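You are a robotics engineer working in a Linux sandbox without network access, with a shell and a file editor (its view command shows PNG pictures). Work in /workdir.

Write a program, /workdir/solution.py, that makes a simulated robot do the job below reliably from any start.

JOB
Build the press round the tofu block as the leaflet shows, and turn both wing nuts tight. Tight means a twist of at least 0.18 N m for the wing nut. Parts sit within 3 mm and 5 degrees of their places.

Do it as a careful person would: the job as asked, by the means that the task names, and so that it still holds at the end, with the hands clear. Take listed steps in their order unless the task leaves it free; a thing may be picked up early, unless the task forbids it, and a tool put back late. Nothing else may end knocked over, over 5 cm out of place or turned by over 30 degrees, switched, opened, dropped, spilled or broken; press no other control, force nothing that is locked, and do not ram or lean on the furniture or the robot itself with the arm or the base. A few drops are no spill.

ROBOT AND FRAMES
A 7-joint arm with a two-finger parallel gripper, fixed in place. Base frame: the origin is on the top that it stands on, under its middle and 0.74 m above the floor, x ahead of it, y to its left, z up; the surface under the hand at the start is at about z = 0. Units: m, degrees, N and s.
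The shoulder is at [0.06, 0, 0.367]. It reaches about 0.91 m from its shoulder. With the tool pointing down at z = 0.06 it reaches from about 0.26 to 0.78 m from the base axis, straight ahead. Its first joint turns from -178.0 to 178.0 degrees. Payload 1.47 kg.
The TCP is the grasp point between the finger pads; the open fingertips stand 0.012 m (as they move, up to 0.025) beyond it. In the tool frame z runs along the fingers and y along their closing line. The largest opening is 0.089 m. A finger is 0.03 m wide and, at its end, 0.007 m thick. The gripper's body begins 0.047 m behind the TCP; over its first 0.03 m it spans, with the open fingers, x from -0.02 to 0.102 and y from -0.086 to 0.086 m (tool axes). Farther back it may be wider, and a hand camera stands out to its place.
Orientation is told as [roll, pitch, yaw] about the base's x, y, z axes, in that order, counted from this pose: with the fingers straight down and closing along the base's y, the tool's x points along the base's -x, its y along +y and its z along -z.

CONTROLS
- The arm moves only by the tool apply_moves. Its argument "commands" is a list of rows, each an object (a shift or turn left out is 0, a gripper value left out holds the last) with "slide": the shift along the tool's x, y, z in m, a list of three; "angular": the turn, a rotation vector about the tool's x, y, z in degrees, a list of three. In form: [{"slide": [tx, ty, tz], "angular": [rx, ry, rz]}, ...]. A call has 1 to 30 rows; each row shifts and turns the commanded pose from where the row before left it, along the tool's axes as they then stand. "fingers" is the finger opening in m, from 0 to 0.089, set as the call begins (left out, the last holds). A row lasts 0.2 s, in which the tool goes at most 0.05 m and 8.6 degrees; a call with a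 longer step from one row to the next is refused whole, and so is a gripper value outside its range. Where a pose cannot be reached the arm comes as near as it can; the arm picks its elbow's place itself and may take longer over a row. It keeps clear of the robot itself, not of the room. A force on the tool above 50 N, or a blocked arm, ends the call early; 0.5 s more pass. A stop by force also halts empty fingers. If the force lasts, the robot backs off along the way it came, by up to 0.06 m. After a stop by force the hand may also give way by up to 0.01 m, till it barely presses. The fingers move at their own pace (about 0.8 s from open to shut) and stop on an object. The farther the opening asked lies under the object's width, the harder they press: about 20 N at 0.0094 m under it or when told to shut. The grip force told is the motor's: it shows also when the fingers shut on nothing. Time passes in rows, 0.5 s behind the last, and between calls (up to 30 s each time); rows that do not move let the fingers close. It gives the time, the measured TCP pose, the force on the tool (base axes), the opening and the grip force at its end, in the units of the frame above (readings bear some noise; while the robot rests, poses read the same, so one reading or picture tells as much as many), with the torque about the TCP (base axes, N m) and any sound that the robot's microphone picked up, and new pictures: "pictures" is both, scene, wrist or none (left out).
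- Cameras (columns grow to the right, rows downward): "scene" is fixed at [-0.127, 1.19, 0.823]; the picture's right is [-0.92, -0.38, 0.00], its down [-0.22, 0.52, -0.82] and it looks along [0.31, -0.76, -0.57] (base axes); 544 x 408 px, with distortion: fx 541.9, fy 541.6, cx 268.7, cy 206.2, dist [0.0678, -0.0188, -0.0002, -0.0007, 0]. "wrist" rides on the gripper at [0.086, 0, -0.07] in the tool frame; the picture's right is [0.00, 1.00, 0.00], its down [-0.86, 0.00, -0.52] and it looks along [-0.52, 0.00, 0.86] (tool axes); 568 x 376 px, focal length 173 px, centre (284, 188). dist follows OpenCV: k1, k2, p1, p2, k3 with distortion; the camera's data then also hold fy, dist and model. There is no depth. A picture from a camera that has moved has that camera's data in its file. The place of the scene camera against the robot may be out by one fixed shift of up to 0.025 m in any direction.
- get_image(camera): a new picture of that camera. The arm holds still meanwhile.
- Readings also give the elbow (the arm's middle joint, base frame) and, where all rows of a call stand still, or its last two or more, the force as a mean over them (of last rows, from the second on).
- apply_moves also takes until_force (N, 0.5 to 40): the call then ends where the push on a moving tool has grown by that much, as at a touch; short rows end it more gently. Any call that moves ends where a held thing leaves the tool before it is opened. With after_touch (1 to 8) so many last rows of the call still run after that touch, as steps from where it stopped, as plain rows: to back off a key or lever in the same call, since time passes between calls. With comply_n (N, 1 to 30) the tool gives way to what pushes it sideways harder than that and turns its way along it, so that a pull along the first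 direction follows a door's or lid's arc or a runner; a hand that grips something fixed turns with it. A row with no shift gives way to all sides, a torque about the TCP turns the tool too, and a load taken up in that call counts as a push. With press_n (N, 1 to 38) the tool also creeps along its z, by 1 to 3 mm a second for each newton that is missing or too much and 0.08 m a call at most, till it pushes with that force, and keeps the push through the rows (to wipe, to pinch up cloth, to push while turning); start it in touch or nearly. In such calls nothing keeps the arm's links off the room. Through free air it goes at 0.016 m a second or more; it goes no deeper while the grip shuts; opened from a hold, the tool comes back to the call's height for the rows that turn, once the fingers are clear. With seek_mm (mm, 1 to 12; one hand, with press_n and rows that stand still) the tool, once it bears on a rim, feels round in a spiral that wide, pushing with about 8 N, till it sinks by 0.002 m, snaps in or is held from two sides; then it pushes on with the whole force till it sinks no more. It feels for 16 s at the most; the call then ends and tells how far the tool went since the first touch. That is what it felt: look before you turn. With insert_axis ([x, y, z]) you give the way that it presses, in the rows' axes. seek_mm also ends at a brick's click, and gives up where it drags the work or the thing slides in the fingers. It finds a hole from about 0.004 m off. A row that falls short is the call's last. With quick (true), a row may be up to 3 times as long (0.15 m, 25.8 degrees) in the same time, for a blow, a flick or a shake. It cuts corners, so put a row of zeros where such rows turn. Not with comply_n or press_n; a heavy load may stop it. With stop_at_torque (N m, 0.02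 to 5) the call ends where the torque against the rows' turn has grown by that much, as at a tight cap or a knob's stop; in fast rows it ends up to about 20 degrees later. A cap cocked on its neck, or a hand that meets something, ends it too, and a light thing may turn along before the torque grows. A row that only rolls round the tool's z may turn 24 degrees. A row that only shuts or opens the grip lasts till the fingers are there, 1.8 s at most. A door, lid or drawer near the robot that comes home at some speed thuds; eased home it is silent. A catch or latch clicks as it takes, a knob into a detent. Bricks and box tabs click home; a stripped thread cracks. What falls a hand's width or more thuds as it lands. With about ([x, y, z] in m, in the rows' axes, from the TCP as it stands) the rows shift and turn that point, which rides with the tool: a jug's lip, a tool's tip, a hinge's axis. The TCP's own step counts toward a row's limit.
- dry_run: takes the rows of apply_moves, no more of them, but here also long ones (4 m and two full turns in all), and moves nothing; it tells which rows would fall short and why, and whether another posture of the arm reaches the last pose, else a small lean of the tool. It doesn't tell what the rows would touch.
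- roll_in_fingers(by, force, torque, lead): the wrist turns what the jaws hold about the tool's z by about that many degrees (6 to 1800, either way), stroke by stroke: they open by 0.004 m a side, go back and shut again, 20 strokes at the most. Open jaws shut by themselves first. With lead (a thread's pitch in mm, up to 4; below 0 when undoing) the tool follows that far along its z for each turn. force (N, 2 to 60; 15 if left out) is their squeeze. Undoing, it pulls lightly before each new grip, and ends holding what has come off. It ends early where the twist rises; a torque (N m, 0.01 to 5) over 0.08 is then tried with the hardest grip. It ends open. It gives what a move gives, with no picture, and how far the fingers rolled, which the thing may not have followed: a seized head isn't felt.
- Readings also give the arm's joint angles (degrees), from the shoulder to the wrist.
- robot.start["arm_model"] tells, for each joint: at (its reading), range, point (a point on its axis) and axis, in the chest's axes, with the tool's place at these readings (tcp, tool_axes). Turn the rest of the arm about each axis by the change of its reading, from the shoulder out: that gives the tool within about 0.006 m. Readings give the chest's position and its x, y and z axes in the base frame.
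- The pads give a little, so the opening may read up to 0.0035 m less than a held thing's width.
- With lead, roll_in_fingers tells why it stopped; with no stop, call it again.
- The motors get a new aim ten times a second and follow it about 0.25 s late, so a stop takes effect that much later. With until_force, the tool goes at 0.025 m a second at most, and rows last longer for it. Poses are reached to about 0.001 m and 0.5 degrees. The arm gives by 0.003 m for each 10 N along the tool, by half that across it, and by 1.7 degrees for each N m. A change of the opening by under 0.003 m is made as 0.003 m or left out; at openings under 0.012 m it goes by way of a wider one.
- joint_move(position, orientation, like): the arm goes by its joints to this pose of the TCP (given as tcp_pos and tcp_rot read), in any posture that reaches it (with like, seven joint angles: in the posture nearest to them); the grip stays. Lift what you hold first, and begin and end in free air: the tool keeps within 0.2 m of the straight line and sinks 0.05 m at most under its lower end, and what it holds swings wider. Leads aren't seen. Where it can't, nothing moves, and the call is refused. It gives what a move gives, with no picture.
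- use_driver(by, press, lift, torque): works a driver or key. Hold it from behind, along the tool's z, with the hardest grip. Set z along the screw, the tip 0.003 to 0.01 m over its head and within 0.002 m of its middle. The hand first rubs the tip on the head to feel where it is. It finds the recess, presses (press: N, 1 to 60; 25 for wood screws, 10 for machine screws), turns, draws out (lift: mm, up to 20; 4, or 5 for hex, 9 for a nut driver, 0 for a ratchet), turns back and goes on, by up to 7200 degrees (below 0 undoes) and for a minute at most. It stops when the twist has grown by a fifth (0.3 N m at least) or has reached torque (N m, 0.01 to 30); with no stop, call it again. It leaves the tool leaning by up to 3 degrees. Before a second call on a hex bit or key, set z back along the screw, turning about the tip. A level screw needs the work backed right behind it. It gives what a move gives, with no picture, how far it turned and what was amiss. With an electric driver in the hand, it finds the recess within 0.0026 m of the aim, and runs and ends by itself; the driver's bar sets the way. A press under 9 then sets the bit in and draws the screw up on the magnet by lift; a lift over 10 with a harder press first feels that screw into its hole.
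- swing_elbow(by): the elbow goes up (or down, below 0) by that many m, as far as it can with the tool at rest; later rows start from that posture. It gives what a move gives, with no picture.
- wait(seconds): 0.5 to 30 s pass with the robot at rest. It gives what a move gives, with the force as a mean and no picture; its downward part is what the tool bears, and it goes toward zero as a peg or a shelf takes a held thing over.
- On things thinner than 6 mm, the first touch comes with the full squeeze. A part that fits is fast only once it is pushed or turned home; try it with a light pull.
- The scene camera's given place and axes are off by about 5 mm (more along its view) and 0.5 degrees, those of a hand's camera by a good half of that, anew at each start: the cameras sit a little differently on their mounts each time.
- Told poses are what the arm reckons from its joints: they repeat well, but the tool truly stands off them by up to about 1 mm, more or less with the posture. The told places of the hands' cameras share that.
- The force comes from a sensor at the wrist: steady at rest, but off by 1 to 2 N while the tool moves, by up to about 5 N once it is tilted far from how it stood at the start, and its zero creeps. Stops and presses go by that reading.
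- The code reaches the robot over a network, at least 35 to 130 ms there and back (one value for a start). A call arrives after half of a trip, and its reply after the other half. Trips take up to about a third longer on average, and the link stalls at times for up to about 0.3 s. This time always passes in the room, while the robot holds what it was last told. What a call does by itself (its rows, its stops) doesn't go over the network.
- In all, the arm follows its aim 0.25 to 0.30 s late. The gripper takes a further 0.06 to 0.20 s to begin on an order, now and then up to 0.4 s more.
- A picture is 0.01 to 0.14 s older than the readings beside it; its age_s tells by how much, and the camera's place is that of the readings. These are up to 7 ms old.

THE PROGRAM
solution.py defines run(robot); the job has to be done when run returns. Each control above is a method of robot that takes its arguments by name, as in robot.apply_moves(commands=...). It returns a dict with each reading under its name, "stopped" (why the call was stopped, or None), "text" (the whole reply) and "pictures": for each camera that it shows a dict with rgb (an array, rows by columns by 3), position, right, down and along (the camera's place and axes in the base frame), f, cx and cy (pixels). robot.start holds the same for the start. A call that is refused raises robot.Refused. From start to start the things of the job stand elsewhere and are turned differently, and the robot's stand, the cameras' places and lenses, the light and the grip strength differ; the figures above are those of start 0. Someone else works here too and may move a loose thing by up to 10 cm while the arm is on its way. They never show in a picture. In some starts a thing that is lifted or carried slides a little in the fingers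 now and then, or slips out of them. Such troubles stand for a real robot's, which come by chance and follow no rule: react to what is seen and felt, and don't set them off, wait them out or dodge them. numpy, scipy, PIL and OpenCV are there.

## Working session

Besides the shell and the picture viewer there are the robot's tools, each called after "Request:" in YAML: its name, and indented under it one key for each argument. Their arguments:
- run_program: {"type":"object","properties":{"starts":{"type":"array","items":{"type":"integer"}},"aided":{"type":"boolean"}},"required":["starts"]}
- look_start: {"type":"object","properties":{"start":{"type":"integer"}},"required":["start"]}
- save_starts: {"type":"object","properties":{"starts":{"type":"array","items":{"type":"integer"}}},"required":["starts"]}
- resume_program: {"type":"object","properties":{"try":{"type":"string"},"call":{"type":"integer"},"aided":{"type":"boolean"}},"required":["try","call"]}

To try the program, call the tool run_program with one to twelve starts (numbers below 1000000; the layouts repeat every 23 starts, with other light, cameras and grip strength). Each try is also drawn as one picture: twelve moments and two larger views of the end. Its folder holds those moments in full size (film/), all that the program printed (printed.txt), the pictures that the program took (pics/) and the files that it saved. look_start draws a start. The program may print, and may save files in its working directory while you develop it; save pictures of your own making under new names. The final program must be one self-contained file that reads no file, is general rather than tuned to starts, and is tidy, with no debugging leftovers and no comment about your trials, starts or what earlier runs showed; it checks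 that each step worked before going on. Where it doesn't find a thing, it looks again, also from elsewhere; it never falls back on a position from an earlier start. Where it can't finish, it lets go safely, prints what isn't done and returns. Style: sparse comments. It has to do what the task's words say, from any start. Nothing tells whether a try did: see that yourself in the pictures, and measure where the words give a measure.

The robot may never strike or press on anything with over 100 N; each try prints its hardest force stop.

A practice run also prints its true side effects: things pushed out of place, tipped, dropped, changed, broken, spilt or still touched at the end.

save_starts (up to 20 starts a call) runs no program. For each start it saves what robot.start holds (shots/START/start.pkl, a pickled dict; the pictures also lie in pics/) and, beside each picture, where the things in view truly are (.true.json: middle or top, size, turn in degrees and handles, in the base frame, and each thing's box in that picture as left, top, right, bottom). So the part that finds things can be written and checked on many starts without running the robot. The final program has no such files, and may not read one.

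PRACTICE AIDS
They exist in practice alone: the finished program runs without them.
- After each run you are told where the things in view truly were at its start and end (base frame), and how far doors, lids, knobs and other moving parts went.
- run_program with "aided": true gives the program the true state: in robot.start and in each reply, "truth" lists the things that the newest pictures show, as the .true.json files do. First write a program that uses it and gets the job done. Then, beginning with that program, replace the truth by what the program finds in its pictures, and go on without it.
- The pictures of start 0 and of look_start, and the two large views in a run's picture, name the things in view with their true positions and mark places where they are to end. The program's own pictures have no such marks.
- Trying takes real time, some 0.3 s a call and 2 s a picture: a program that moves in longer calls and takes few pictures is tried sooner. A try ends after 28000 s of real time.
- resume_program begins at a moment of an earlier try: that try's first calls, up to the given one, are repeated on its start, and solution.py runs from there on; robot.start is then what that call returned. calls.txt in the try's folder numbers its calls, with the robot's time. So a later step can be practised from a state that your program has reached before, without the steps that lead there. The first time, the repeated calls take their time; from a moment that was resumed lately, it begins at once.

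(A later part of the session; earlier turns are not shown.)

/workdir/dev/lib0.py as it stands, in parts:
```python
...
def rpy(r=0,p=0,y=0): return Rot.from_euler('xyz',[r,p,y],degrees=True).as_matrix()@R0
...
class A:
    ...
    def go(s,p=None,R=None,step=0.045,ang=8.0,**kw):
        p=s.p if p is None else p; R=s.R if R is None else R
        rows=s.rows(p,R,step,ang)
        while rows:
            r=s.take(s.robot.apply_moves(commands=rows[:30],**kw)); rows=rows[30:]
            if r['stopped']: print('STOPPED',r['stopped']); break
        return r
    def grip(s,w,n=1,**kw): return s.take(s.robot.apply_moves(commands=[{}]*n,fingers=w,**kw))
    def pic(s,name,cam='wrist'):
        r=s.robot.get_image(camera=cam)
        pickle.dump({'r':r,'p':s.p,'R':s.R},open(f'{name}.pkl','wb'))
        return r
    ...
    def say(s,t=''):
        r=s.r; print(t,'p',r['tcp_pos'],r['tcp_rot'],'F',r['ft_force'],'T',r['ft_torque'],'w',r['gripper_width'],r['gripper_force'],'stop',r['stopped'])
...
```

```bash
cd /workdir; ls -R runs/003_start1 | head -70 | tr '\n' ' '; cut -c1-420 runs/003_start1/printed.txt; head -5 runs/003_start1/calls.txt | cut -c1-300
```

```text
runs/003_start1: base0.pkl base1.pkl calls.txt film film.png leafA0.pkl leafA1.pkl leafA2.pkl leafB0.pkl leafB1.pkl leafB2.pkl pics printed.txt solution.py  runs/003_start1/film: 00_0s.png 01_0s.png 02_7s.png 03_7s.png 04_7s.png 05_12s.png 06_12s.png 07_18s.png 08_18s.png 09_18s.png 10_18s.png 11_18s.png  runs/003_start1/pics: 000_scene.json 000_scene.png 000_wrist.json 000_wrist.png 003_wrist.json 003_wrist.png 006_wrist.json 006_wrist.png 008_wrist.json 008_wrist.png 010_wrist.json 010_wrist.png 012_wrist.json 012_wrist.png 015_wrist.json 015_wrist.png 017_wrist.json 017_wrist.png 019_wrist.json 019_wrist.png <class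 'list'> [{'name': 'tofu press base', 'centre': [0.339, 0.232, 0.07], 'size': [0.24, 0.16, 0.14], 'yaw': -92.0, 'tilt': 0, 'foot_top_z': [0.0, 0.14]}, {'name': 'tofu block', 'centre': [0.204, 0.001, 0.028], 'size': [0.088, 0.056, 0.036], 'yaw': -94.0, 'tilt': 0, 'foot_top_z': [0.01, 0.046]}, {'name': 'long mould side', 'centre': [0.189, 0.511, 0.041], 'size': [0.15, 0.01, 0.062], 'yaw': -89.0, 'tilt': 0, '
clock: 2.6
tcp_pos: [0.36, 0.2988, 0.3005]
tcp_rot: [0.0, -44.8, 0.1]
ft_force: [0.5, 0.8, -0.5]
ft_torque: [-0.09, -0.02, -0.08]
gripper_width: 0.0887
gripper_force: 0.0
joint angles: [67.6, -18.0, -9.0, 149.5, -67.3, 43.7, -72.0]
elbow: [0.0521, -0.0411, 0.6621]
joints allow a turn about the tool's z of: [250.0, -100.0]
chest position: [-0.0, -0.0001, 0.3669]
chest axes: [[1.0, 0.0, 0.0], [0.0, 1.0, 0.0], [0.0, 0.0, 1.0]]
dict_keys(['stopped', 'text', 'clock', 'tcp_pos', 'tcp_rot', 'ft_force', 'ft_torque', 'gripper_width', 'gripper_force', 'joint angles', 'elbow', "joints allow a turn about the tool's z of", 'chest position', 'chest axes', 'truth', 'pictures'])
taken dict_keys(['stopped', 'text', 'taken', 'truth', 'pictures'])
 p [0.4011, 0.2318, 0.1193] [-0.1, 0.4, -0.2] F [0.2, 0.4, -0.4] T [-0.06, 0.03, 0.0] w 0.0887 0.1 stop None
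[0.204, 0, 0.03] {'stopped': None, 'text': 'would fall short: row 3, 4 (row 3: joint 7 at its end (1 is at the shoulder); short by 0.006 m and 1.0 degrees; no clear posture reaches the last pose from here; it does with the tool turned by [-21.0, 21.0, 0.0] degrees about the base axes)', 'would fall short': 'row 3, 4 (row 3: joint 7 at its end (1 is at the shoulder); short by 0.006 m and 1.0 degrees; no clear posture 
[0.204, 0, 0.03] {'stopped': None, 'text': "would fall short: row 4 (row 4: the arm would meet the robot's body; short by 0.046 m and 11.0 degrees; no clear posture reaches the last pose from here; it does with the tool turned by [0.0, 30.0, 0.0] degrees about the base axes)", 'would fall short': "row 4 (row 4: the arm would meet the robot's body; short by 0.046 m and 11.0 degrees; no clear posture reaches the last p
[0.204, 0, 0.03] {'stopped': None, 'text': "would fall short: row 3 (row 3: the arm would meet the robot's body; short by 0.07 m and 0.0 degrees; no clear posture reaches the last pose from here; it does with the tool turned by [0.0, 30.0, 0.0] degrees about the base axes)", 'would fall short': "row 3 (row 3: the arm would meet the robot's body; short by 0.07 m and 0.0 degrees; no clear posture reaches the last pose 
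[0.204, 0, 0.03] {'stopped': None, 'text': 'would fall short: row 4, 5, 6, 7 (row 4: joint 7 at its end (1 is at the shoulder); short by 0.044 m and 20.0 degrees; another posture of the arm reaches the last pose)', 'would fall short': 'row 4, 5, 6, 7 (row 4: joint 7 at its end (1 is at the shoulder); short by 0.044 m and 20.0 degrees; another posture of the arm reaches the last pose)', 'truth': [{'name': 'tofu press 
[0.8, 0, 0.03] {'stopped': None, 'text': 'would fall short: row 4 (row 4: joint 7 at its end (1 is at the shoulder); short by 0.025 m and 0.0 degrees; no clear posture reaches the last pose from here; it does with the tool turned by [21.0, -21.0, 0.0] degrees about the base axes)', 'would fall short': 'row 4 (row 4: joint 7 at its end (1 is at the shoulder); short by 0.025 m and 0.0 degrees; no clear posture reaches 
1 2.6 s apply_moves
2 4.9 s apply_moves
3 5.0 s get_image
4 7.0 s apply_moves
5 7.1 s get_image
```

```bash
cd /workdir; cat > dev/leaf.py <<'E'
import cv2,numpy as np,pickle
def proj(c,P):
    d=P-c['position']; z=d@c['along']
    return np.stack([c['cx']+c['f']*(d@c['right'])/z,c['cy']+c['f']*(d@c['down'])/z],-1)
ims=[]
for n in ['leafA0','leafA1','leafA2','leafB2','leafB1','leafB0']:
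    c=pickle.load(open(f'runs/003_start1/{n}.pkl','rb'))['r']['pictures']['wrist']
    ims.append(c['rgb'][::-1,::-1,::-1])
cv2.imwrite('tmp/a.png',np.vstack([np.hstack(ims[:3]),np.hstack(ims[3:])]))
E
python3 dev/leaf.py
```

```text
(no output)
```

View /workdir/tmp/a.png

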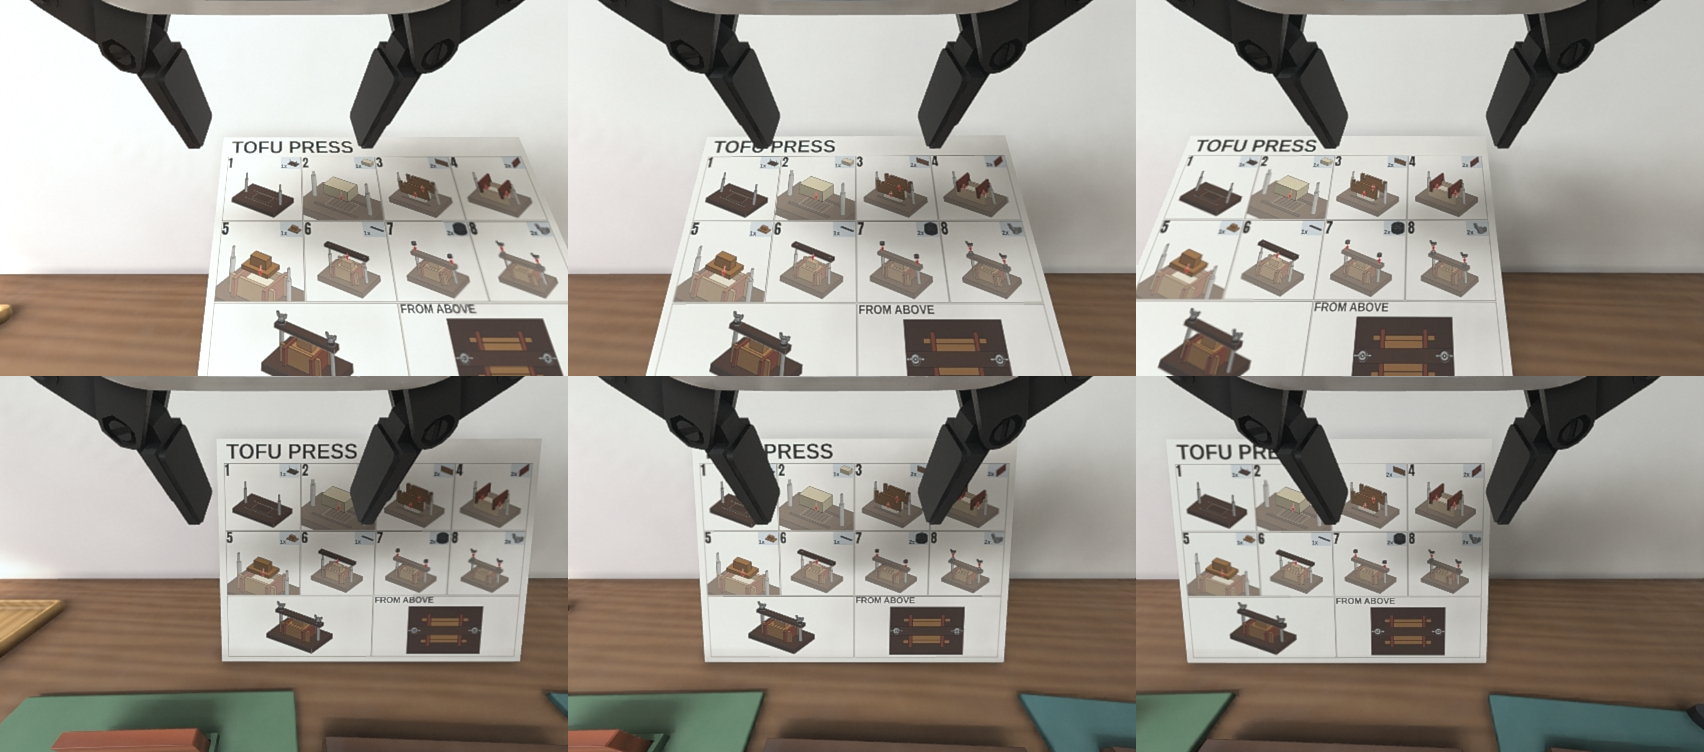

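```bash
cd /workdir; python3 -c "
import cv2,numpy as np,pickle
g=lambda n:pickle.load(open(f'runs/003_start1/{n}.pkl','rb'))['r']['pictures']['wrist']['rgb']
a=g('leafA1')[::-1,::-1,::-1][135:,70:510]
cv2.imwrite('tmp/a.png',cv2.resize(a,None,fx=3.6,fy=3.6,interpolation=cv2.INTER_LANCZOS4))
a=g('base1')[:260,:,::-1]
a=(255*(a/255.)**0.6).astype(np.uint8)
cv2.imwrite('tmp/b.png',cv2.resize(a,None,fx=2.8,fy=2.8,interpolation=cv2.INTER_LANCZOS4))
"
```

```text
(no output)
```

View /workdir/tmp/a.png

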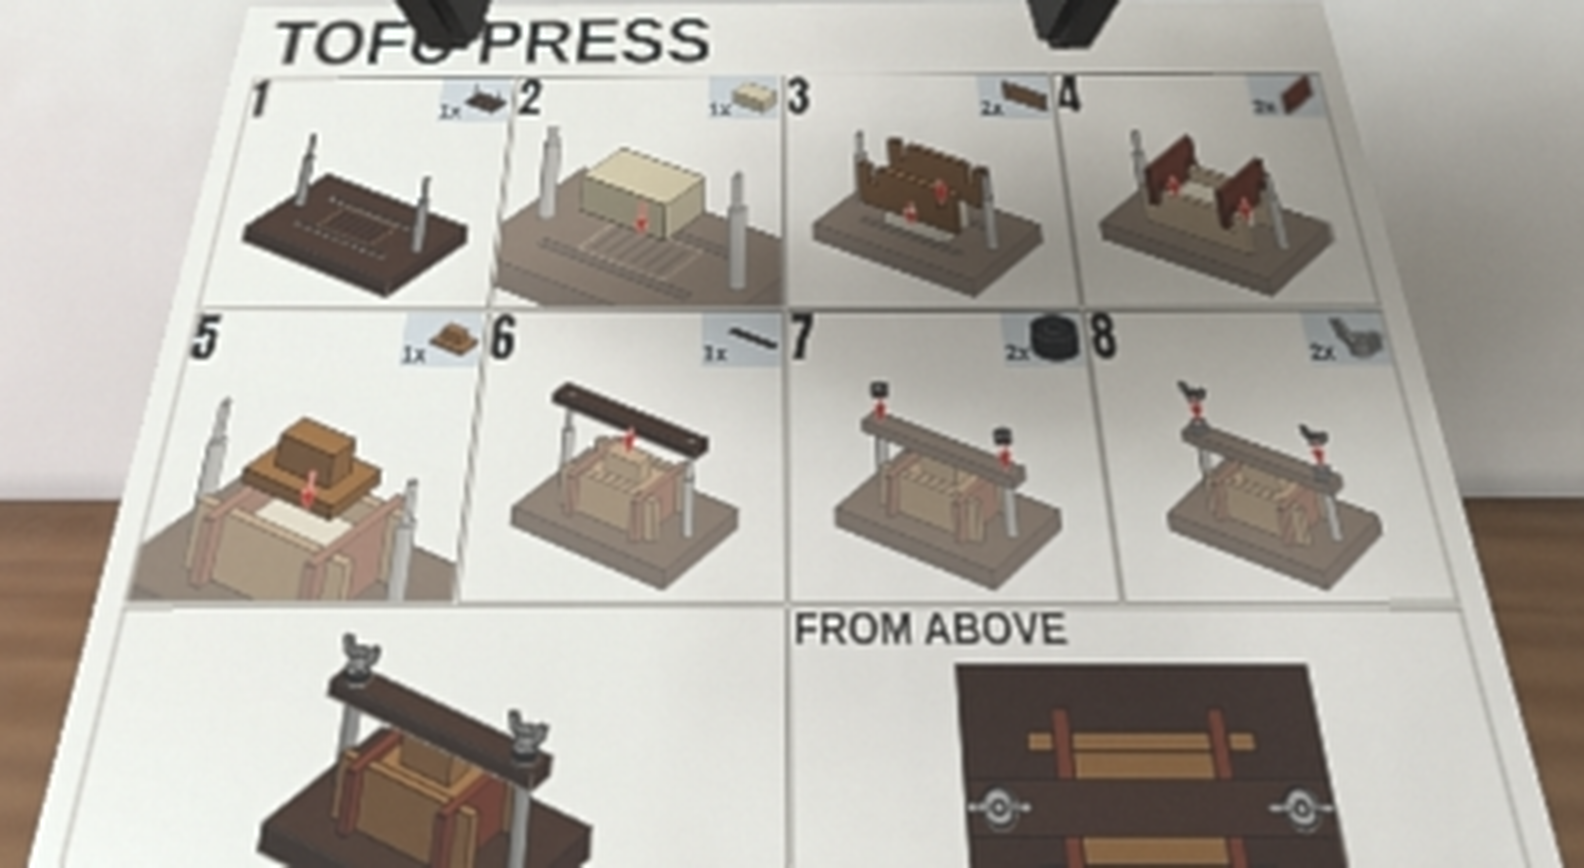

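View /workdir/tmp/b.png

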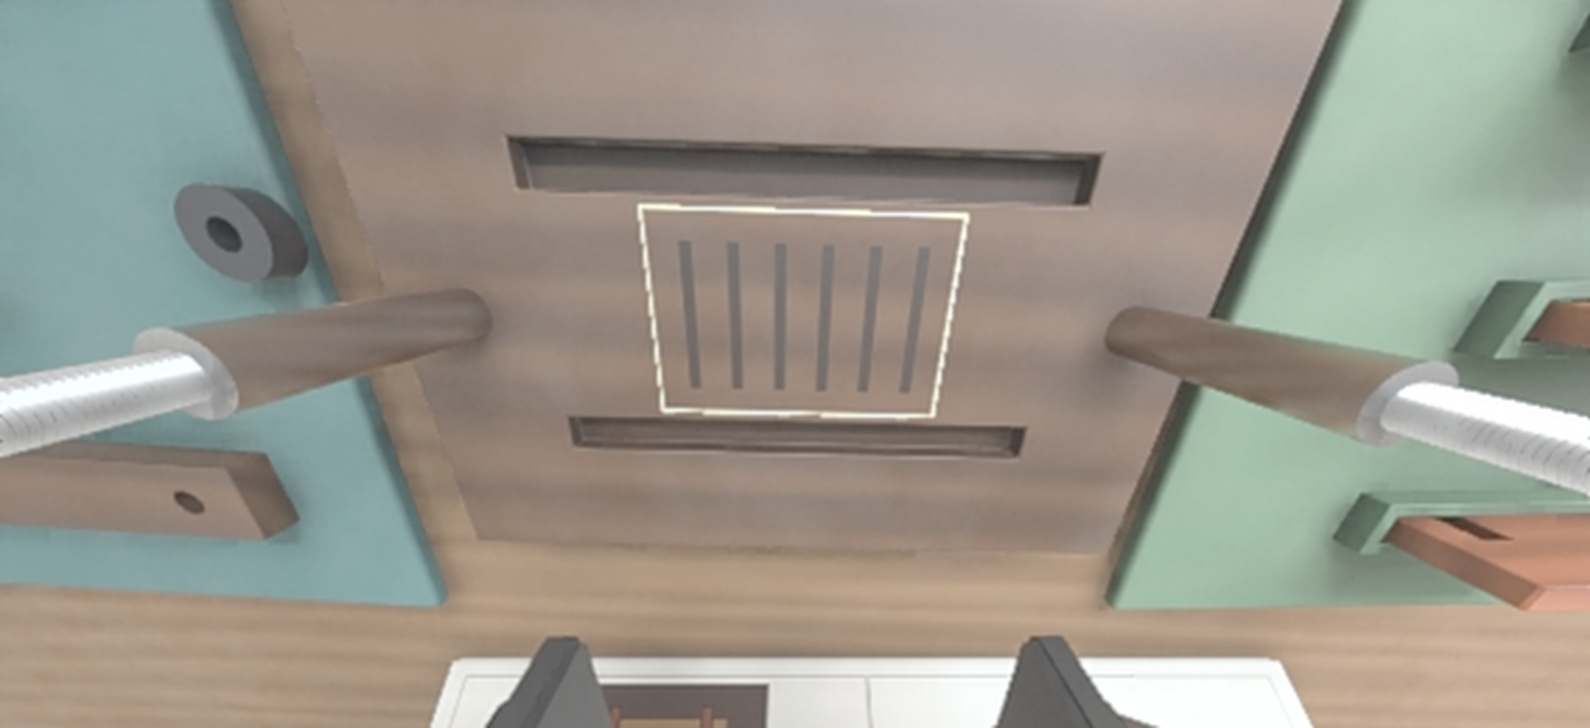

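```bash
cd /workdir; cat > dev/e2.py <<'E'
def run(robot):
    a=A(robot)
    a.go([0.37,0.232,0.22],rpy(0,0,0))
    for i,(x,z,pt) in enumerate([(0.36,0.20,0),(0.36,0.12,0),(0.385,0.07,0),(0.425,0.08,0),(0.36,0.07,0)]):
        a.go([x,0.232,z],rpy(0,pt,0),fingers=0.02); a.pic(f'base{i}')
    a.go([0.36,0.232,0.20],rpy(0,0,0),fingers=0.089)
    for i,(y,z) in enumerate([(0.232,0.2),(0.36,0.17),(0.30,0.15),(0.2,0.16),(0.12,0.17)]):
        a.go([0.339,y,z],rpy(0,0,90)); a.pic(f'baseY{i}')
    a.go([0.339,0.12,0.2]); a.go([0.339,0.513,0.2]); a.go([0.339,0.513,0.2],rpy(0,0,1))
    for i,(x,z,pt) in enumerate([(0.42,0.10,0),(0.35,0.10,0),(0.275,0.10,0),(0.20,0.10,0),(0.19,0.06,0),(0.20,0.11,-25)]):
        a.go([x,0.512,z],rpy(0,pt,1)); a.pic(f'side{i}')
    a.go([0.2,0.512,0.13],rpy(0,0,1)); a.go([0.339,0.514,0.13],fingers=0.05); a.go([0.339,0.514,0.055]); a.pic('short0')
    a.grip(0.0); a.say('grip short'); a.pic('short1'); a.go([0.339,0.514,0.13],step=0.01); a.say(); a.pic('short2'); a.pic('short2s','scene')
    a.go([0.339,0.514,0.054],step=0.01,until_force=5); a.say(); a.grip(0.05); a.go([0.339,0.514,0.2])
    a.go([0.36,0.1,0.2],rpy(0,0,0),fingers=0.089)
    n=np.array([0.33,-0.042,0.019])
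    for i,(yaw,off,z) in enumerate([(46,0.086,0.05),(46,0.04,0.04),(46,-0.0,0.05),(136,0.0,0.06),(-44,0.0,0.06),(-44,0.07,0.05),(-134,0.0,0.06),(-134,0.03,0.06)]):
        d=np.array([np.cos(np.radians(yaw)),np.sin(np.radians(yaw)),0])
        p=n+d*off; p[2]=0.10
        a.go([a.p[0],a.p[1],0.1],fingers=0.05)
        if abs(yaw-a.r['tcp_rot'][2])>150: a.go(p,rpy(0,0,(yaw+a.r['tcp_rot'][2])/2))
        a.go(p,rpy(0,0,yaw)); p[2]=z; a.go(p); a.pic(f'nut{i}')
    a.go([0.36,0,0.15],rpy(0,0,-100))
    for i,(p,yaw) in enumerate([([0.39,-0.03,0.06],-94),([0.39,-0.1,0.06],-94),([0.39,-0.22,0.06],-94),([0.27,-0.16,0.09],-150),([0.23,-0.2,0.1],-130)]):
        a.go(p,rpy(0,0,yaw)); a.pic(f'bar{i}')
    a.go([0.35,0,0.3],rpy(0,0,0)); a.go([0.33,0.25,0.45],rpy(0,-40,-20))
    for w in [0.089,0.07,0.056,0.04,0.024,0.01,0.0]:
        a.grip(w); a.say(); a.pic(f'g{int(w*1000)}'); a.pic(f'gs{int(w*1000)}','scene')
E
cat dev/lib0.py dev/e2.py > solution.py
```

```text
(no output)
```

Request:
run_program:
  starts: [1]
  aided: true

```text
start 1: the program ran to its end; ended at 96 s after 116 calls; force stops 0; side effects: none; picture: runs/004_start1/film.png
truly, at the start (base frame, m): tofu press base middle [0.339, 0.232, 0.07], turned -92.0 degrees; tofu block middle [0.204, 0.001, 0.028], turned -94.0 degrees; long mould side middle [0.189, 0.511, 0.041], turned -89.0 degrees; short mould side middle [0.339, 0.514, 0.037], turned -89.0 degrees; black collar middle [0.316, 0.069, 0.016], turned 144.0 degrees; long mould side middle [0.264, 0.513, 0.041], turned -89.0 degrees; short mould side middle [0.414, 0.515, 0.037], turned -89.0 degrees; black collar middle [0.438, -0.158, 0.016], turned -163.0 degrees; press lid middle [0.193, -0.144, 0.03], turned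 -94.0 degrees; press bar middle [0.392, -0.088, 0.018], turned -94.0 degrees; wing nut middle [0.271, -0.008, 0.019], turned -97.0 degrees; wing nut middle [0.33, -0.042, 0.019], turned -44.0 degrees; tofu press leaflet middle [0.599, 0.266, 0.133], turned -90.0 degrees; teal board middle [0.293, -0.081, 0.005], turned -94.0 degrees
truly, at the end (base frame, m): tofu press base middle [0.339, 0.232, 0.07], turned -92.0 degrees; tofu block middle [0.204, 0.001, 0.028], turned -94.0 degrees; long mould side middle [0.189, 0.511, 0.041], turned -89.0 degrees; short mould side middle [0.339, 0.514, 0.037], turned -89.0 degrees; long mould side middle [0.264, 0.513, 0.041], turned -89.0 degrees; short mould side middle [0.414, 0.515, 0.037], turned -89.0 degrees; black collar middle [0.438, -0.158, 0.016], turned -163.0 degrees; press lid middle [0.193, -0.144, 0.03], turned -94.0 degrees; press bar middle [0.392, -0.088, 0.018], turned -94.0 degrees; wing nut middle [0.332, -0.044, 0.019], turned -44.0 degrees
grip short p [0.3215, 0.462, 0.1687] [-0.8, -2.6, 64.6] F [0.0, 0.4, -0.1] T [-0.05, 0.01, -0.01] w 0.0 20.9 stop None
 p [0.3233, 0.4623, 0.1675] [-0.8, -2.5, 64.6] F [-0.3, 0.0, -0.2] T [0.0, -0.04, 0.0] w 0.0 20.7 stop None
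 p [0.3245, 0.4629, 0.1667] [-0.8, -2.6, 64.6] F [-0.2, 0.2, 0.2] T [-0.04, -0.03, 0.01] w 0.0 20.4 stop None
 p [0.331, 0.2488, 0.4505] [0.2, -39.7, -20.5] F [0.3, 0.4, -0.1] T [-0.05, 0.01, -0.04] w 0.0887 0.0 stop None
 p [0.331, 0.2488, 0.4504] [0.2, -39.7, -20.5] F [0.3, 0.4, -0.2] T [-0.06, 0.01, -0.05] w 0.0695 0.1 stop None
 p [0.3311, 0.2488, 0.4504] [0.2, -39.7, -20.5] F [0.3, 0.5, -0.3] T [-0.07, 0.0, -0.05] w 0.0556 0.1 stop None
 p [0.3311, 0.2488, 0.4504] [0.2, -39.7, -20.6] F [0.3, 0.6, -0.3] T [-0.08, 0.0, -0.06] w 0.0396 0.2 stop None
 p [0.3311, 0.2488, 0.4502] [0.2, -39.7, -20.6] F [0.2, 0.5, -0.2] T [-0.07, 0.0, -0.06] w 0.0236 0.1 stop None
 p [0.3311, 0.2488, 0.4502] [0.3, -39.7, -20.6] F [0.1, 0.4, -0.2] T [-0.06, -0.01, -0.04] w 0.0095 0.0 stop None
 p [0.3311, 0.2488, 0.4502] [0.3, -39.7, -20.6] F [0.3, 0.5, -0.2] T [-0.07, 0.01, -0.05] w 0.0 23.1 stop None
```

```bash
cd /workdir; python3 -c "
import pickle,glob,os,numpy as np
from scipy.spatial.transform import Rotation as Rot
for n in [f'base{i}' for i in range(5)]+[f'baseY{i}' for i in range(5)]+[f'side{i}' for i in range(6)]+[f'nut{i}' for i in range(8)]+[f'bar{i}' for i in range(5)]:
    d=pickle.load(open(f'runs/004_start1/{n}.pkl','rb'))
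    print(n,d['p'],Rot.from_matrix(d['R']@np.diag([-1,1,-1])).as_euler('xyz',degrees=True).round(1))
"; sed -n 8,30p runs/004_start1/calls.txt | cut -c1-200|tr '\n' ';'
```

```text
base0 [0.3601 0.232  0.2   ] [ 0.3 -0.1  0.2]
base1 [0.3596 0.232  0.1201] [ 0.  -0.1  0.2]
base2 [0.3853 0.2324 0.0687] [-0.1 -0.1 -0.3]
base3 [0.4249 0.2321 0.0806] [0.1 0.4 0.3]
base4 [0.36   0.2312 0.0698] [-0.1 -0.2  0.1]
baseY0 [0.3381 0.2332 0.1992] [-0.1 -0.2 90. ]
baseY1 [0.3396 0.3601 0.1701] [-0.1  0.1 89.9]
baseY2 [0.338  0.2996 0.1508] [-0.1 -0.2 89.9]
baseY3 [0.3392 0.2318 0.1557] [ 0.5  0.3 89.3]
baseY4 [0.3387 0.2216 0.1554] [ 0.5  0.4 88.3]
side0 [0.3426 0.4529 0.1905] [ 0.7  0.7 84.7]
side1 [0.3435 0.453  0.1895] [ 0.6  0.5 82.7]
side2 [0.3408 0.4547 0.1852] [ 1.1  0.3 79. ]
side3 [0.3401 0.4551 0.1831] [ 0.9 -0.2 77.5]
side4 [0.3321 0.4561 0.1778] [ 0.9 -0.1 73.4]
side5 [0.32   0.4612 0.1704] [-0.8 -2.5 66. ]
nut0 [0.3889 0.0197 0.0497] [-0.1 -0.1 45.8]
nut1 [ 0.3625 -0.018   0.0453] [-0.8  0.  45.5]
nut2 [ 0.3286 -0.042   0.0499] [ 0.  -0.1 45.9]
nut3 [ 0.3294 -0.0423  0.0601] [-0.1  0.  45.9]
nut4 [ 0.3308 -0.0425  0.0601] [ -0.2  -0.3 -44.1]
nut5 [ 0.3798 -0.0903  0.0503] [  0.2  -0.1 -44. ]
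nut6 [ 0.3303 -0.0424  0.0596] [-1.00e-01 -1.00e-01 -1.34e+02]
nut7 [ 0.3091 -0.0644  0.06  ] [ 0.00e+00 -1.00e-01 -1.34e+02]
bar0 [ 0.3904 -0.0292  0.0591] [ -0.2   0.2 -93.7]
bar1 [ 0.389  -0.1004  0.0603] [ -0.1   0.1 -94.3]
bar2 [ 0.3907 -0.219   0.0604] [ -0.1  -0.2 -93.9]
bar3 [ 0.2708 -0.1609  0.0893] [   0.3    0.2 -149.7]
bar4 [ 0.2291 -0.1998  0.1005] [-1.000e-01  1.000e-01 -1.303e+02]
8 5.8 s apply_moves;9 5.8 s get_image;10 7.0 s apply_moves;11 7.1 s get_image;12 8.9 s apply_moves;13 12.2 s apply_moves;14 12.3 s get_image;15 13.7 s apply_moves;16 13.8 s get_image;17 14.8 s apply_moves;18 14.9 s get_image;19 16.1 s apply_moves;20 16.2 s get_image;21 17.1 s apply_moves;22 17.2 s get_image;23 18.1 s apply_moves;24 20.3 s apply_moves;25 21.1 s apply_moves;26 21.9 s apply_moves;27 22.0 s get_image;28 22.9 s apply_moves;29 23.0 s get_image;30 23.8 s apply_moves;
```

View /workdir/runs/004_start1/film.png

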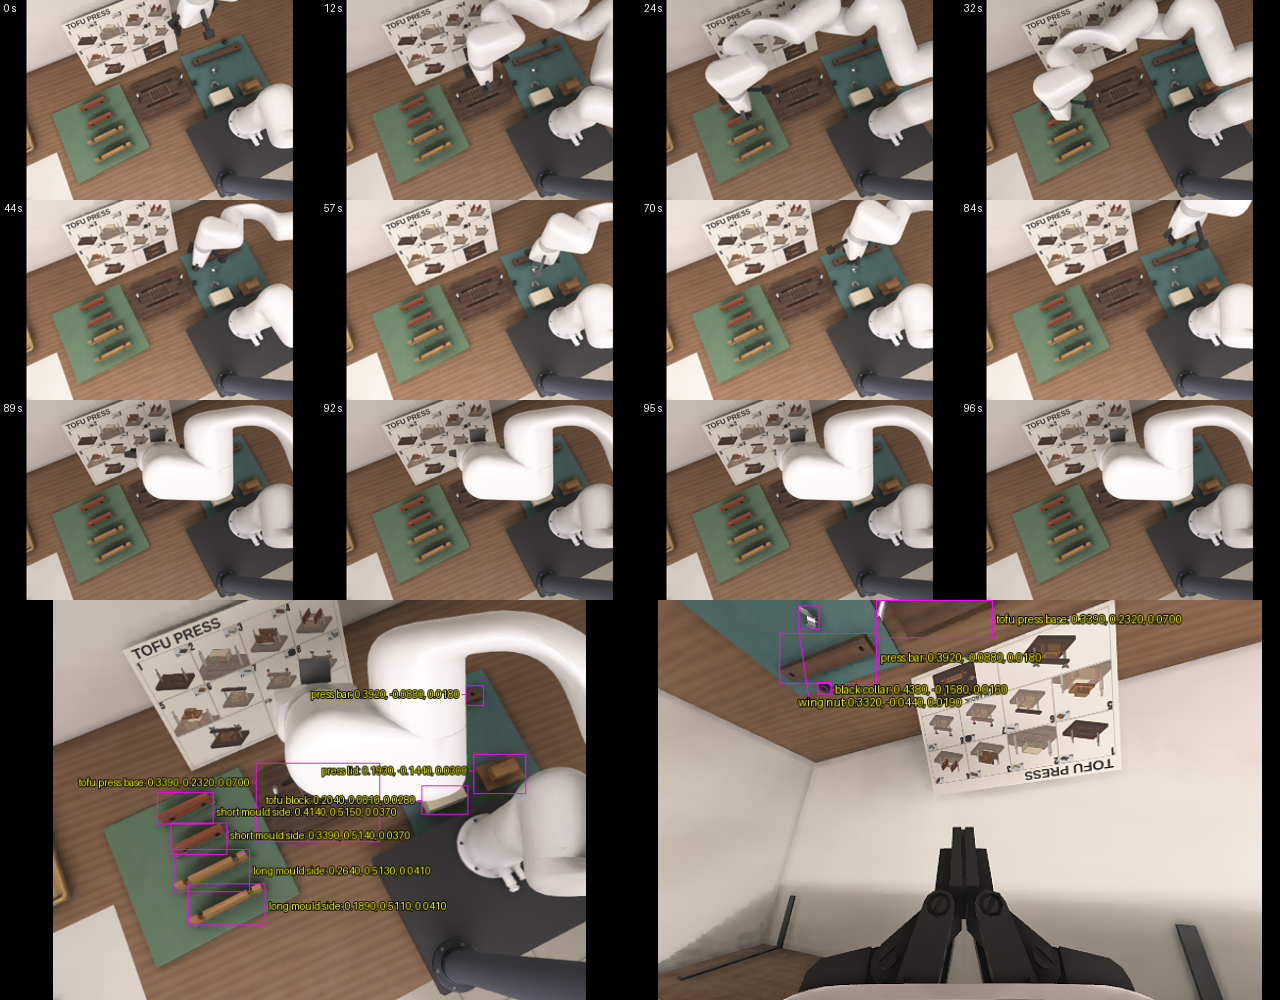

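```bash
cd /workdir; cat > dev/u.py <<'E'
import cv2,numpy as np,pickle,json,glob
def proj(c,P):
    d=np.asarray(P)-c['position']; z=d@c['along']
    return np.stack([c['cx']+c['f']*(d@c['right'])/z,c['cy']+c['f']*(d@c['down'])/z],-1)
def load(run,n,cam='wrist'):
    return pickle.load(open(glob.glob(f'/workdir/runs/{run:03d}_*')[0]+f'/{n}.pkl','rb'))['r']['pictures'][cam]
def loadpic(run,i,cam='wrist'):
    b=glob.glob(f'/workdir/runs/{run:03d}_*')[0]+f'/pics/{i:03d}_{cam}'
    c={k:(np.array(v) if isinstance(v,list) else v) for k,v in json.load(open(b+'.json')).items()}
    c['rgb']=cv2.imread(b+'.png')[:,:,::-1].copy(); return c
def ortho(c,o,ex,ey,w,h,res,gamma=1,grid=None):
    xs=np.arange(-w/2,w/2,res); ys=np.arange(h/2,-h/2,-res)
    P=np.array(o)+xs[None,:,None]*np.array(ex)+ys[:,None,None]*np.array(ey)
    uv=proj(c,P).astype(np.float32)-0.5
    im=cv2.remap(c['rgb'][:,:,::-1].copy(),uv[...,0],uv[...,1],cv2.INTER_CUBIC)
    im=(255*(im/255.)**gamma).astype(np.uint8)
    if grid:
        ov=im.copy()
        for g in np.arange(-50,51)*grid:
            col=(0,0,255) if abs(g)<1e-9 else (0,255,255)
            x=int(round((g+w/2)/res)); y=int(round((h/2-g)/res))
            cv2.line(ov,(x,0),(x,9999),col,1); cv2.line(ov,(0,y),(9999,y),col,1)
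        im=cv2.addWeighted(im,0.75,ov,0.25,0)
    return im
def d2(a): return np.array([np.cos(np.radians(a)),np.sin(np.radians(a)),0])
def facing(c,o,w,res,**k):
    v=np.array(o)-c['position']; v/=np.linalg.norm(v)
    ex=c['right']-v*(v@c['right']); ex/=np.linalg.norm(ex); ey=np.cross(ex,v)
    return ortho(c,o,-ex,-ey,w,w,res,**k)
def tile(ims,n):
    h=max(i.shape[0] for i in ims); w=max(i.shape[1] for i in ims)
    ims=[cv2.copyMakeBorder(i,0,h-i.shape[0],0,w-i.shape[1],0) for i in ims]
    while len(ims)%n: ims.append(ims[0]*0)
    return np.vstack([np.hstack(ims[i:i+n]) for i in range(0,len(ims),n)])
E
cd dev; python3 -c "
from u import *
ims=[]
for i in [0,1,2,4,5,6,7]:
    o=[0.33,-0.042,0.019] if i==0 else [0.332,-0.044,0.019]
    ims.append(facing(load(4,f'nut{i}'),o,0.06,0.00016,gamma=0.7))
ims.append(ortho(load(4,'nut0'),[0.33,-0.042,0.019],d2(-44),d2(46),0.06,0.06,0.00016,gamma=0.7,grid=0.005))
cv2.imwrite('../tmp/a.png',tile(ims,4))
"
```

```text
(no output)
```

View /workdir/tmp/a.png

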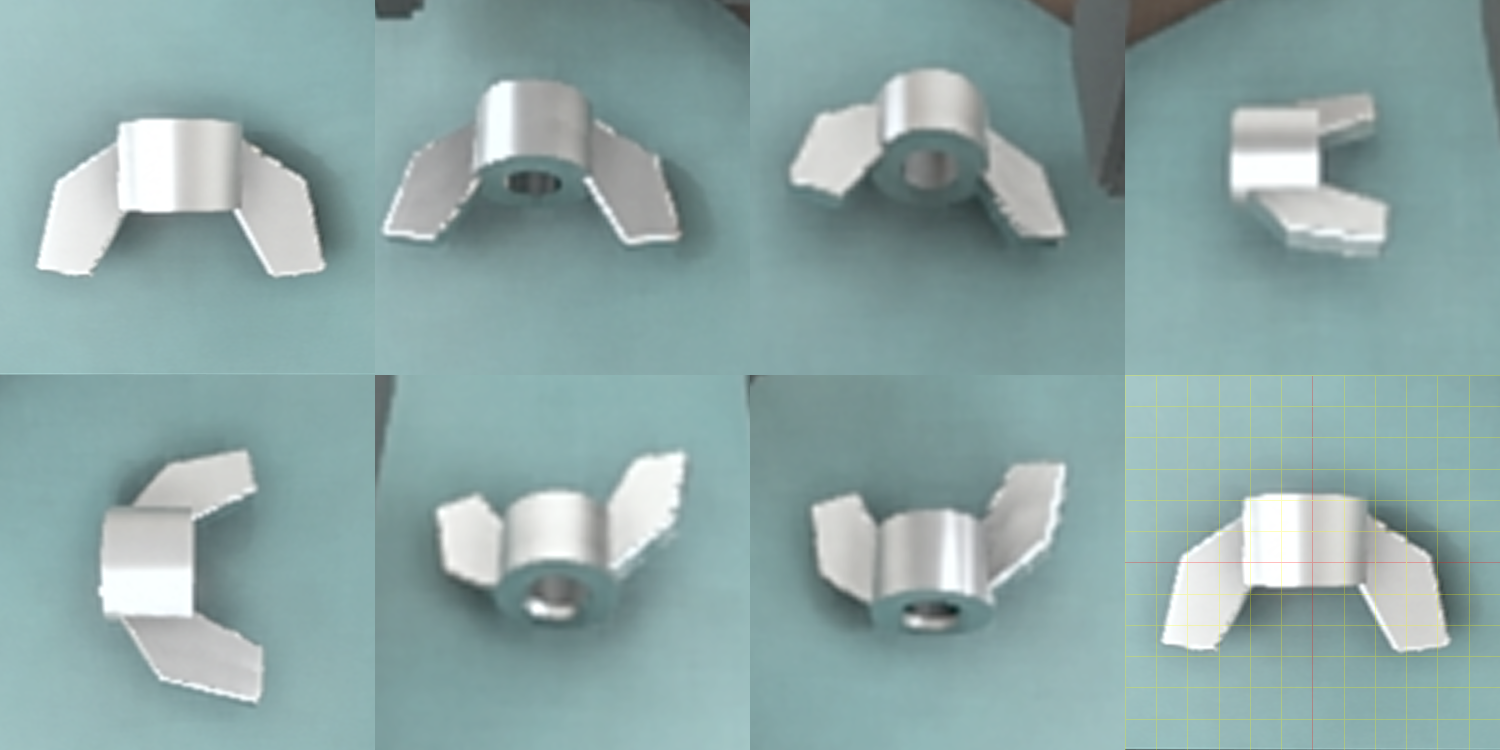

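```bash
cd /workdir/dev; python3 -c "
import pickle,numpy as np
for s in [0,1,2,5,7,16,22]:
    d=pickle.load(open(f'../shots/{s}/start.pkl','rb')); m=d['arm_model']
    P=np.array(m['point']);A=np.array(m['axis']);t=np.array(m['tcp'])
    e=P[3]-P[1]; w=P[4]-P[3]; f=t-P[5]
    print(s,m['at'],'upper',(e@A[2]).round(4),np.linalg.norm(np.cross(e,A[2])).round(4),'fore',(w@A[4]).round(4),np.linalg.norm(np.cross(w,A[4])).round(4),'tool',(f@A[6]).round(4),np.linalg.norm(np.cross(f,A[6])).round(4))
from u import *
def ray(c,u,v): return c['along']+c['right']*(u-c['cx'])/c['f']+c['down']*(v-c['cy'])/c['f']
d=pickle.load(open(f'../shots/0/start.pkl','rb'))['pictures']
for z in [0.07,0.1]:
  for cam,pts in [('wrist',[(635,227),(600,227)]),('scene',[(978,638),(978,668),(1343,748),(1345,718),(1402,485)])]:
    c=d[cam]
    for u,v in pts:
        r=ray(c,u/3,v/3); print(z,cam,(c['position']+r*(z-c['position'][2])/r[2]).round(3))
ims=[cv2.imread(f'../shots/{s}/pics/000_wrist.png')[200:,:] for s in range(12)]
cv2.imwrite('../tmp/a.png',tile(ims,3))
"
```

```text
0 [54.16, -18.71, 7.16, 140.2, 2.62, 58.34, -120.39] upper 0.2931 0.0526 fore 0.3425 0.0774 tool 0.2468 0.076
1 [72.07, -33.21, -51.3, 136.23, -27.37, 68.58, -143.24] upper 0.2931 0.0525 fore 0.3426 0.0774 tool 0.2467 0.076
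2 [-32.98, 1.48, -4.61, 111.04, 0.27, 67.34, 142.37] upper 0.2931 0.0524 fore 0.3426 0.0775 tool 0.2468 0.076
5 [-49.93, -8.29, 5.64, 121.23, 0.87, 67.03, 135.29] upper 0.293 0.0525 fore 0.3425 0.0775 tool 0.2468 0.076
7 [70.57, -25.08, -62.29, 132.17, -25.04, 62.47, -157.14] upper 0.2931 0.0525 fore 0.3425 0.0774 tool 0.2468 0.076
16 [80.82, -50.87, -58.82, 132.95, -41.99, 82.2, -138.41] upper 0.293 0.0525 fore 0.3425 0.0776 tool 0.2469 0.076
22 [-97.88, -53.65, 74.08, 131.26, 52.67, 77.0, 129.95] upper 0.293 0.0525 fore 0.3425 0.0775 tool 0.2468 0.076
0.07 wrist [0.137 0.215 0.07 ]
0.07 wrist [0.137 0.198 0.07 ]
0.07 scene [0.153 0.149 0.07 ]
0.07 scene [0.141 0.188 0.07 ]
0.07 scene [-0.136  0.181  0.07 ]
0.07 scene [-0.133  0.143  0.07 ]
0.07 scene [-0.137 -0.238  0.07 ]
0.1 wrist [0.138 0.226 0.1  ]
0.1 wrist [0.138 0.21  0.1  ]
0.1 scene [0.142 0.19  0.1  ]
0.1 scene [0.13  0.228 0.1  ]
0.1 scene [-0.136  0.221  0.1  ]
0.1 scene [-0.133  0.185  0.1  ]
0.1 scene [-0.136 -0.181  0.1  ]
```

View /workdir/tmp/a.png

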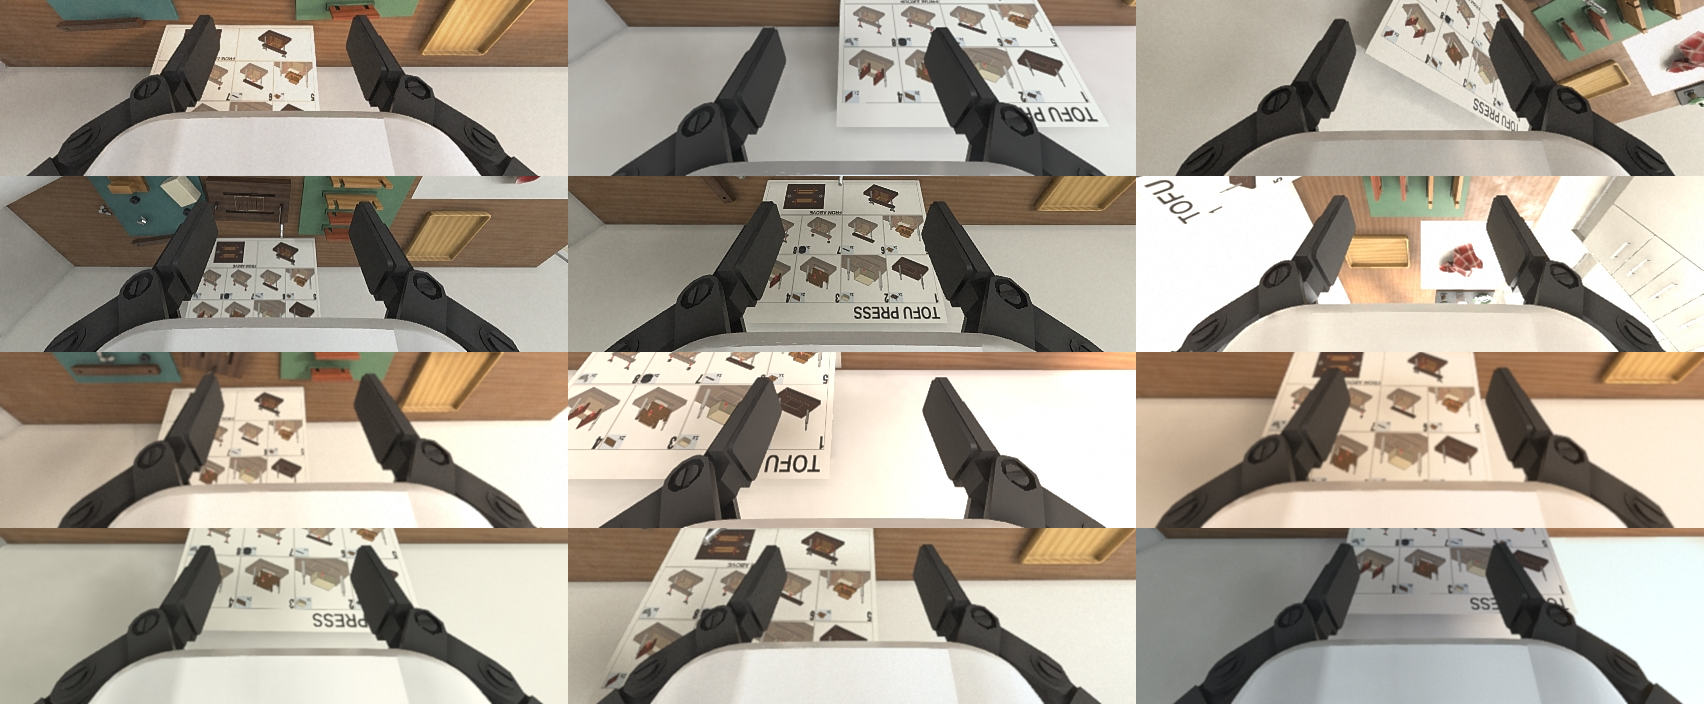

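```bash
cd /workdir/dev; cat > ba.py <<'E'
from u import *
from scipy.optimize import least_squares
from scipy.spatial.transform import Rotation as Rot
def fix(c,x):
    M=np.stack([c['right'],c['down'],c['along']],1); U,_,V=np.linalg.svd(M); M=U@V
    N=M@Rot.from_rotvec(x[3:6]).as_matrix()
    o=dict(c); o.update(position=c['position']+M@x[:3],right=N[:,0],down=N[:,1],along=N[:,2])
    if len(x)>6: o['f']=c['f']*(1+x[6])
    return o
def rays(c,uv):
    r=c['along']+c['right']*((uv[:,:1]-c['cx'])/c['f'])+c['down']*((uv[:,1:]-c['cy'])/c['f'])
    return r/np.linalg.norm(r,axis=1,keepdims=True)
def calib(cs,n=6):
    sift=cv2.SIFT_create(contrastThreshold=0.02); F=[]
    for c in cs:
        g=cv2.cvtColor(c['rgb'],cv2.COLOR_RGB2GRAY); m=np.zeros_like(g); m[:220]=255
        k,d=sift.detectAndCompute(g,m); F.append((np.array([p.pt for p in k])+0.25,d))
    pairs=[]
    for i in range(len(cs)):
        for j in range(i):
            if np.linalg.norm(cs[i]['position']-cs[j]['position'])<0.02 or F[i][1] is None or F[j][1] is None or len(F[j][1])<2: continue
            ms=[a for a,b in cv2.BFMatcher().knnMatch(F[i][1],F[j][1],k=2) if a.distance<0.7*b.distance]
            if len(ms)>3: pairs.append([i,j,F[i][0][[m.queryIdx for m in ms]],F[j][0][[m.trainIdx for m in ms]]])
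    def res(x,split=False):
        cc=[fix(c,x) for c in cs]; out=[]
        for i,j,a,b in pairs:
            ra,rb=rays(cc[i],a),rays(cc[j],b); t=cc[i]['position']-cc[j]['position']
            e=np.cross(ra,rb)@t
            out.append(173*e/np.sqrt((np.cross(ra,t)**2).sum(1)+(np.cross(rb,t)**2).sum(1)))
        return out if split else np.concatenate(out)
    x=np.zeros(n)
    for s in [4,2,1,0.5,0.3]:
        for p,r in zip(pairs,res(x,True)):
            k=abs(r)<s*4; p[2],p[3]=p[2][k],p[3][k]
        o=least_squares(res,x,loss='cauchy',f_scale=s,x_scale=0.01); x=o.x
    print(len(o.fun),np.median(abs(o.fun)),(x*1000).round(2),(1000*0.3*np.sqrt(np.diag(np.linalg.inv(o.jac.T@o.jac)))).round(2))
    return x
if __name__=='__main__':
    cs=[load(4,n) for n in [f'base{i}' for i in range(5)]+[f'baseY{i}' for i in range(5)]+['side0','side5']+[f'nut{i}' for i in range(2,8)]+[f'bar{i}' for i in range(5)]+['g89']]+[load(3,n) for n in ['leafA0','leafA1','leafA2','leafB2','leafB1','leafB0','base0','base1']]
    calib(cs,7); np.save('cal1.npy',calib(cs))
E
python3 ba.py; python3 -c "
from ba import *
x=np.load('cal1.npy')
ims=[ortho(fix(load(4,n),x),[0.339,0.232,z],d2(-92),d2(-2),0.26,0.18,0.00033,gamma=0.6,grid=0.01) for n,z in [('base1',0.024),('base3',0.024),('baseY2',0.024),('baseY1',0.024)]]
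cv2.imwrite('../tmp/a.png',tile(ims,2))
"
```

```text
4155 0.13704627116677862 [-0.86 -1.01  6.69  5.18  2.26  0.64 -0.38] [0.06 0.1  0.15 0.32 0.24 0.11 0.77]
4156 0.13655953015245864 [-0.86 -0.99  6.63  5.28  2.28  0.65] [0.06 0.08 0.07 0.24 0.23 0.11]
```

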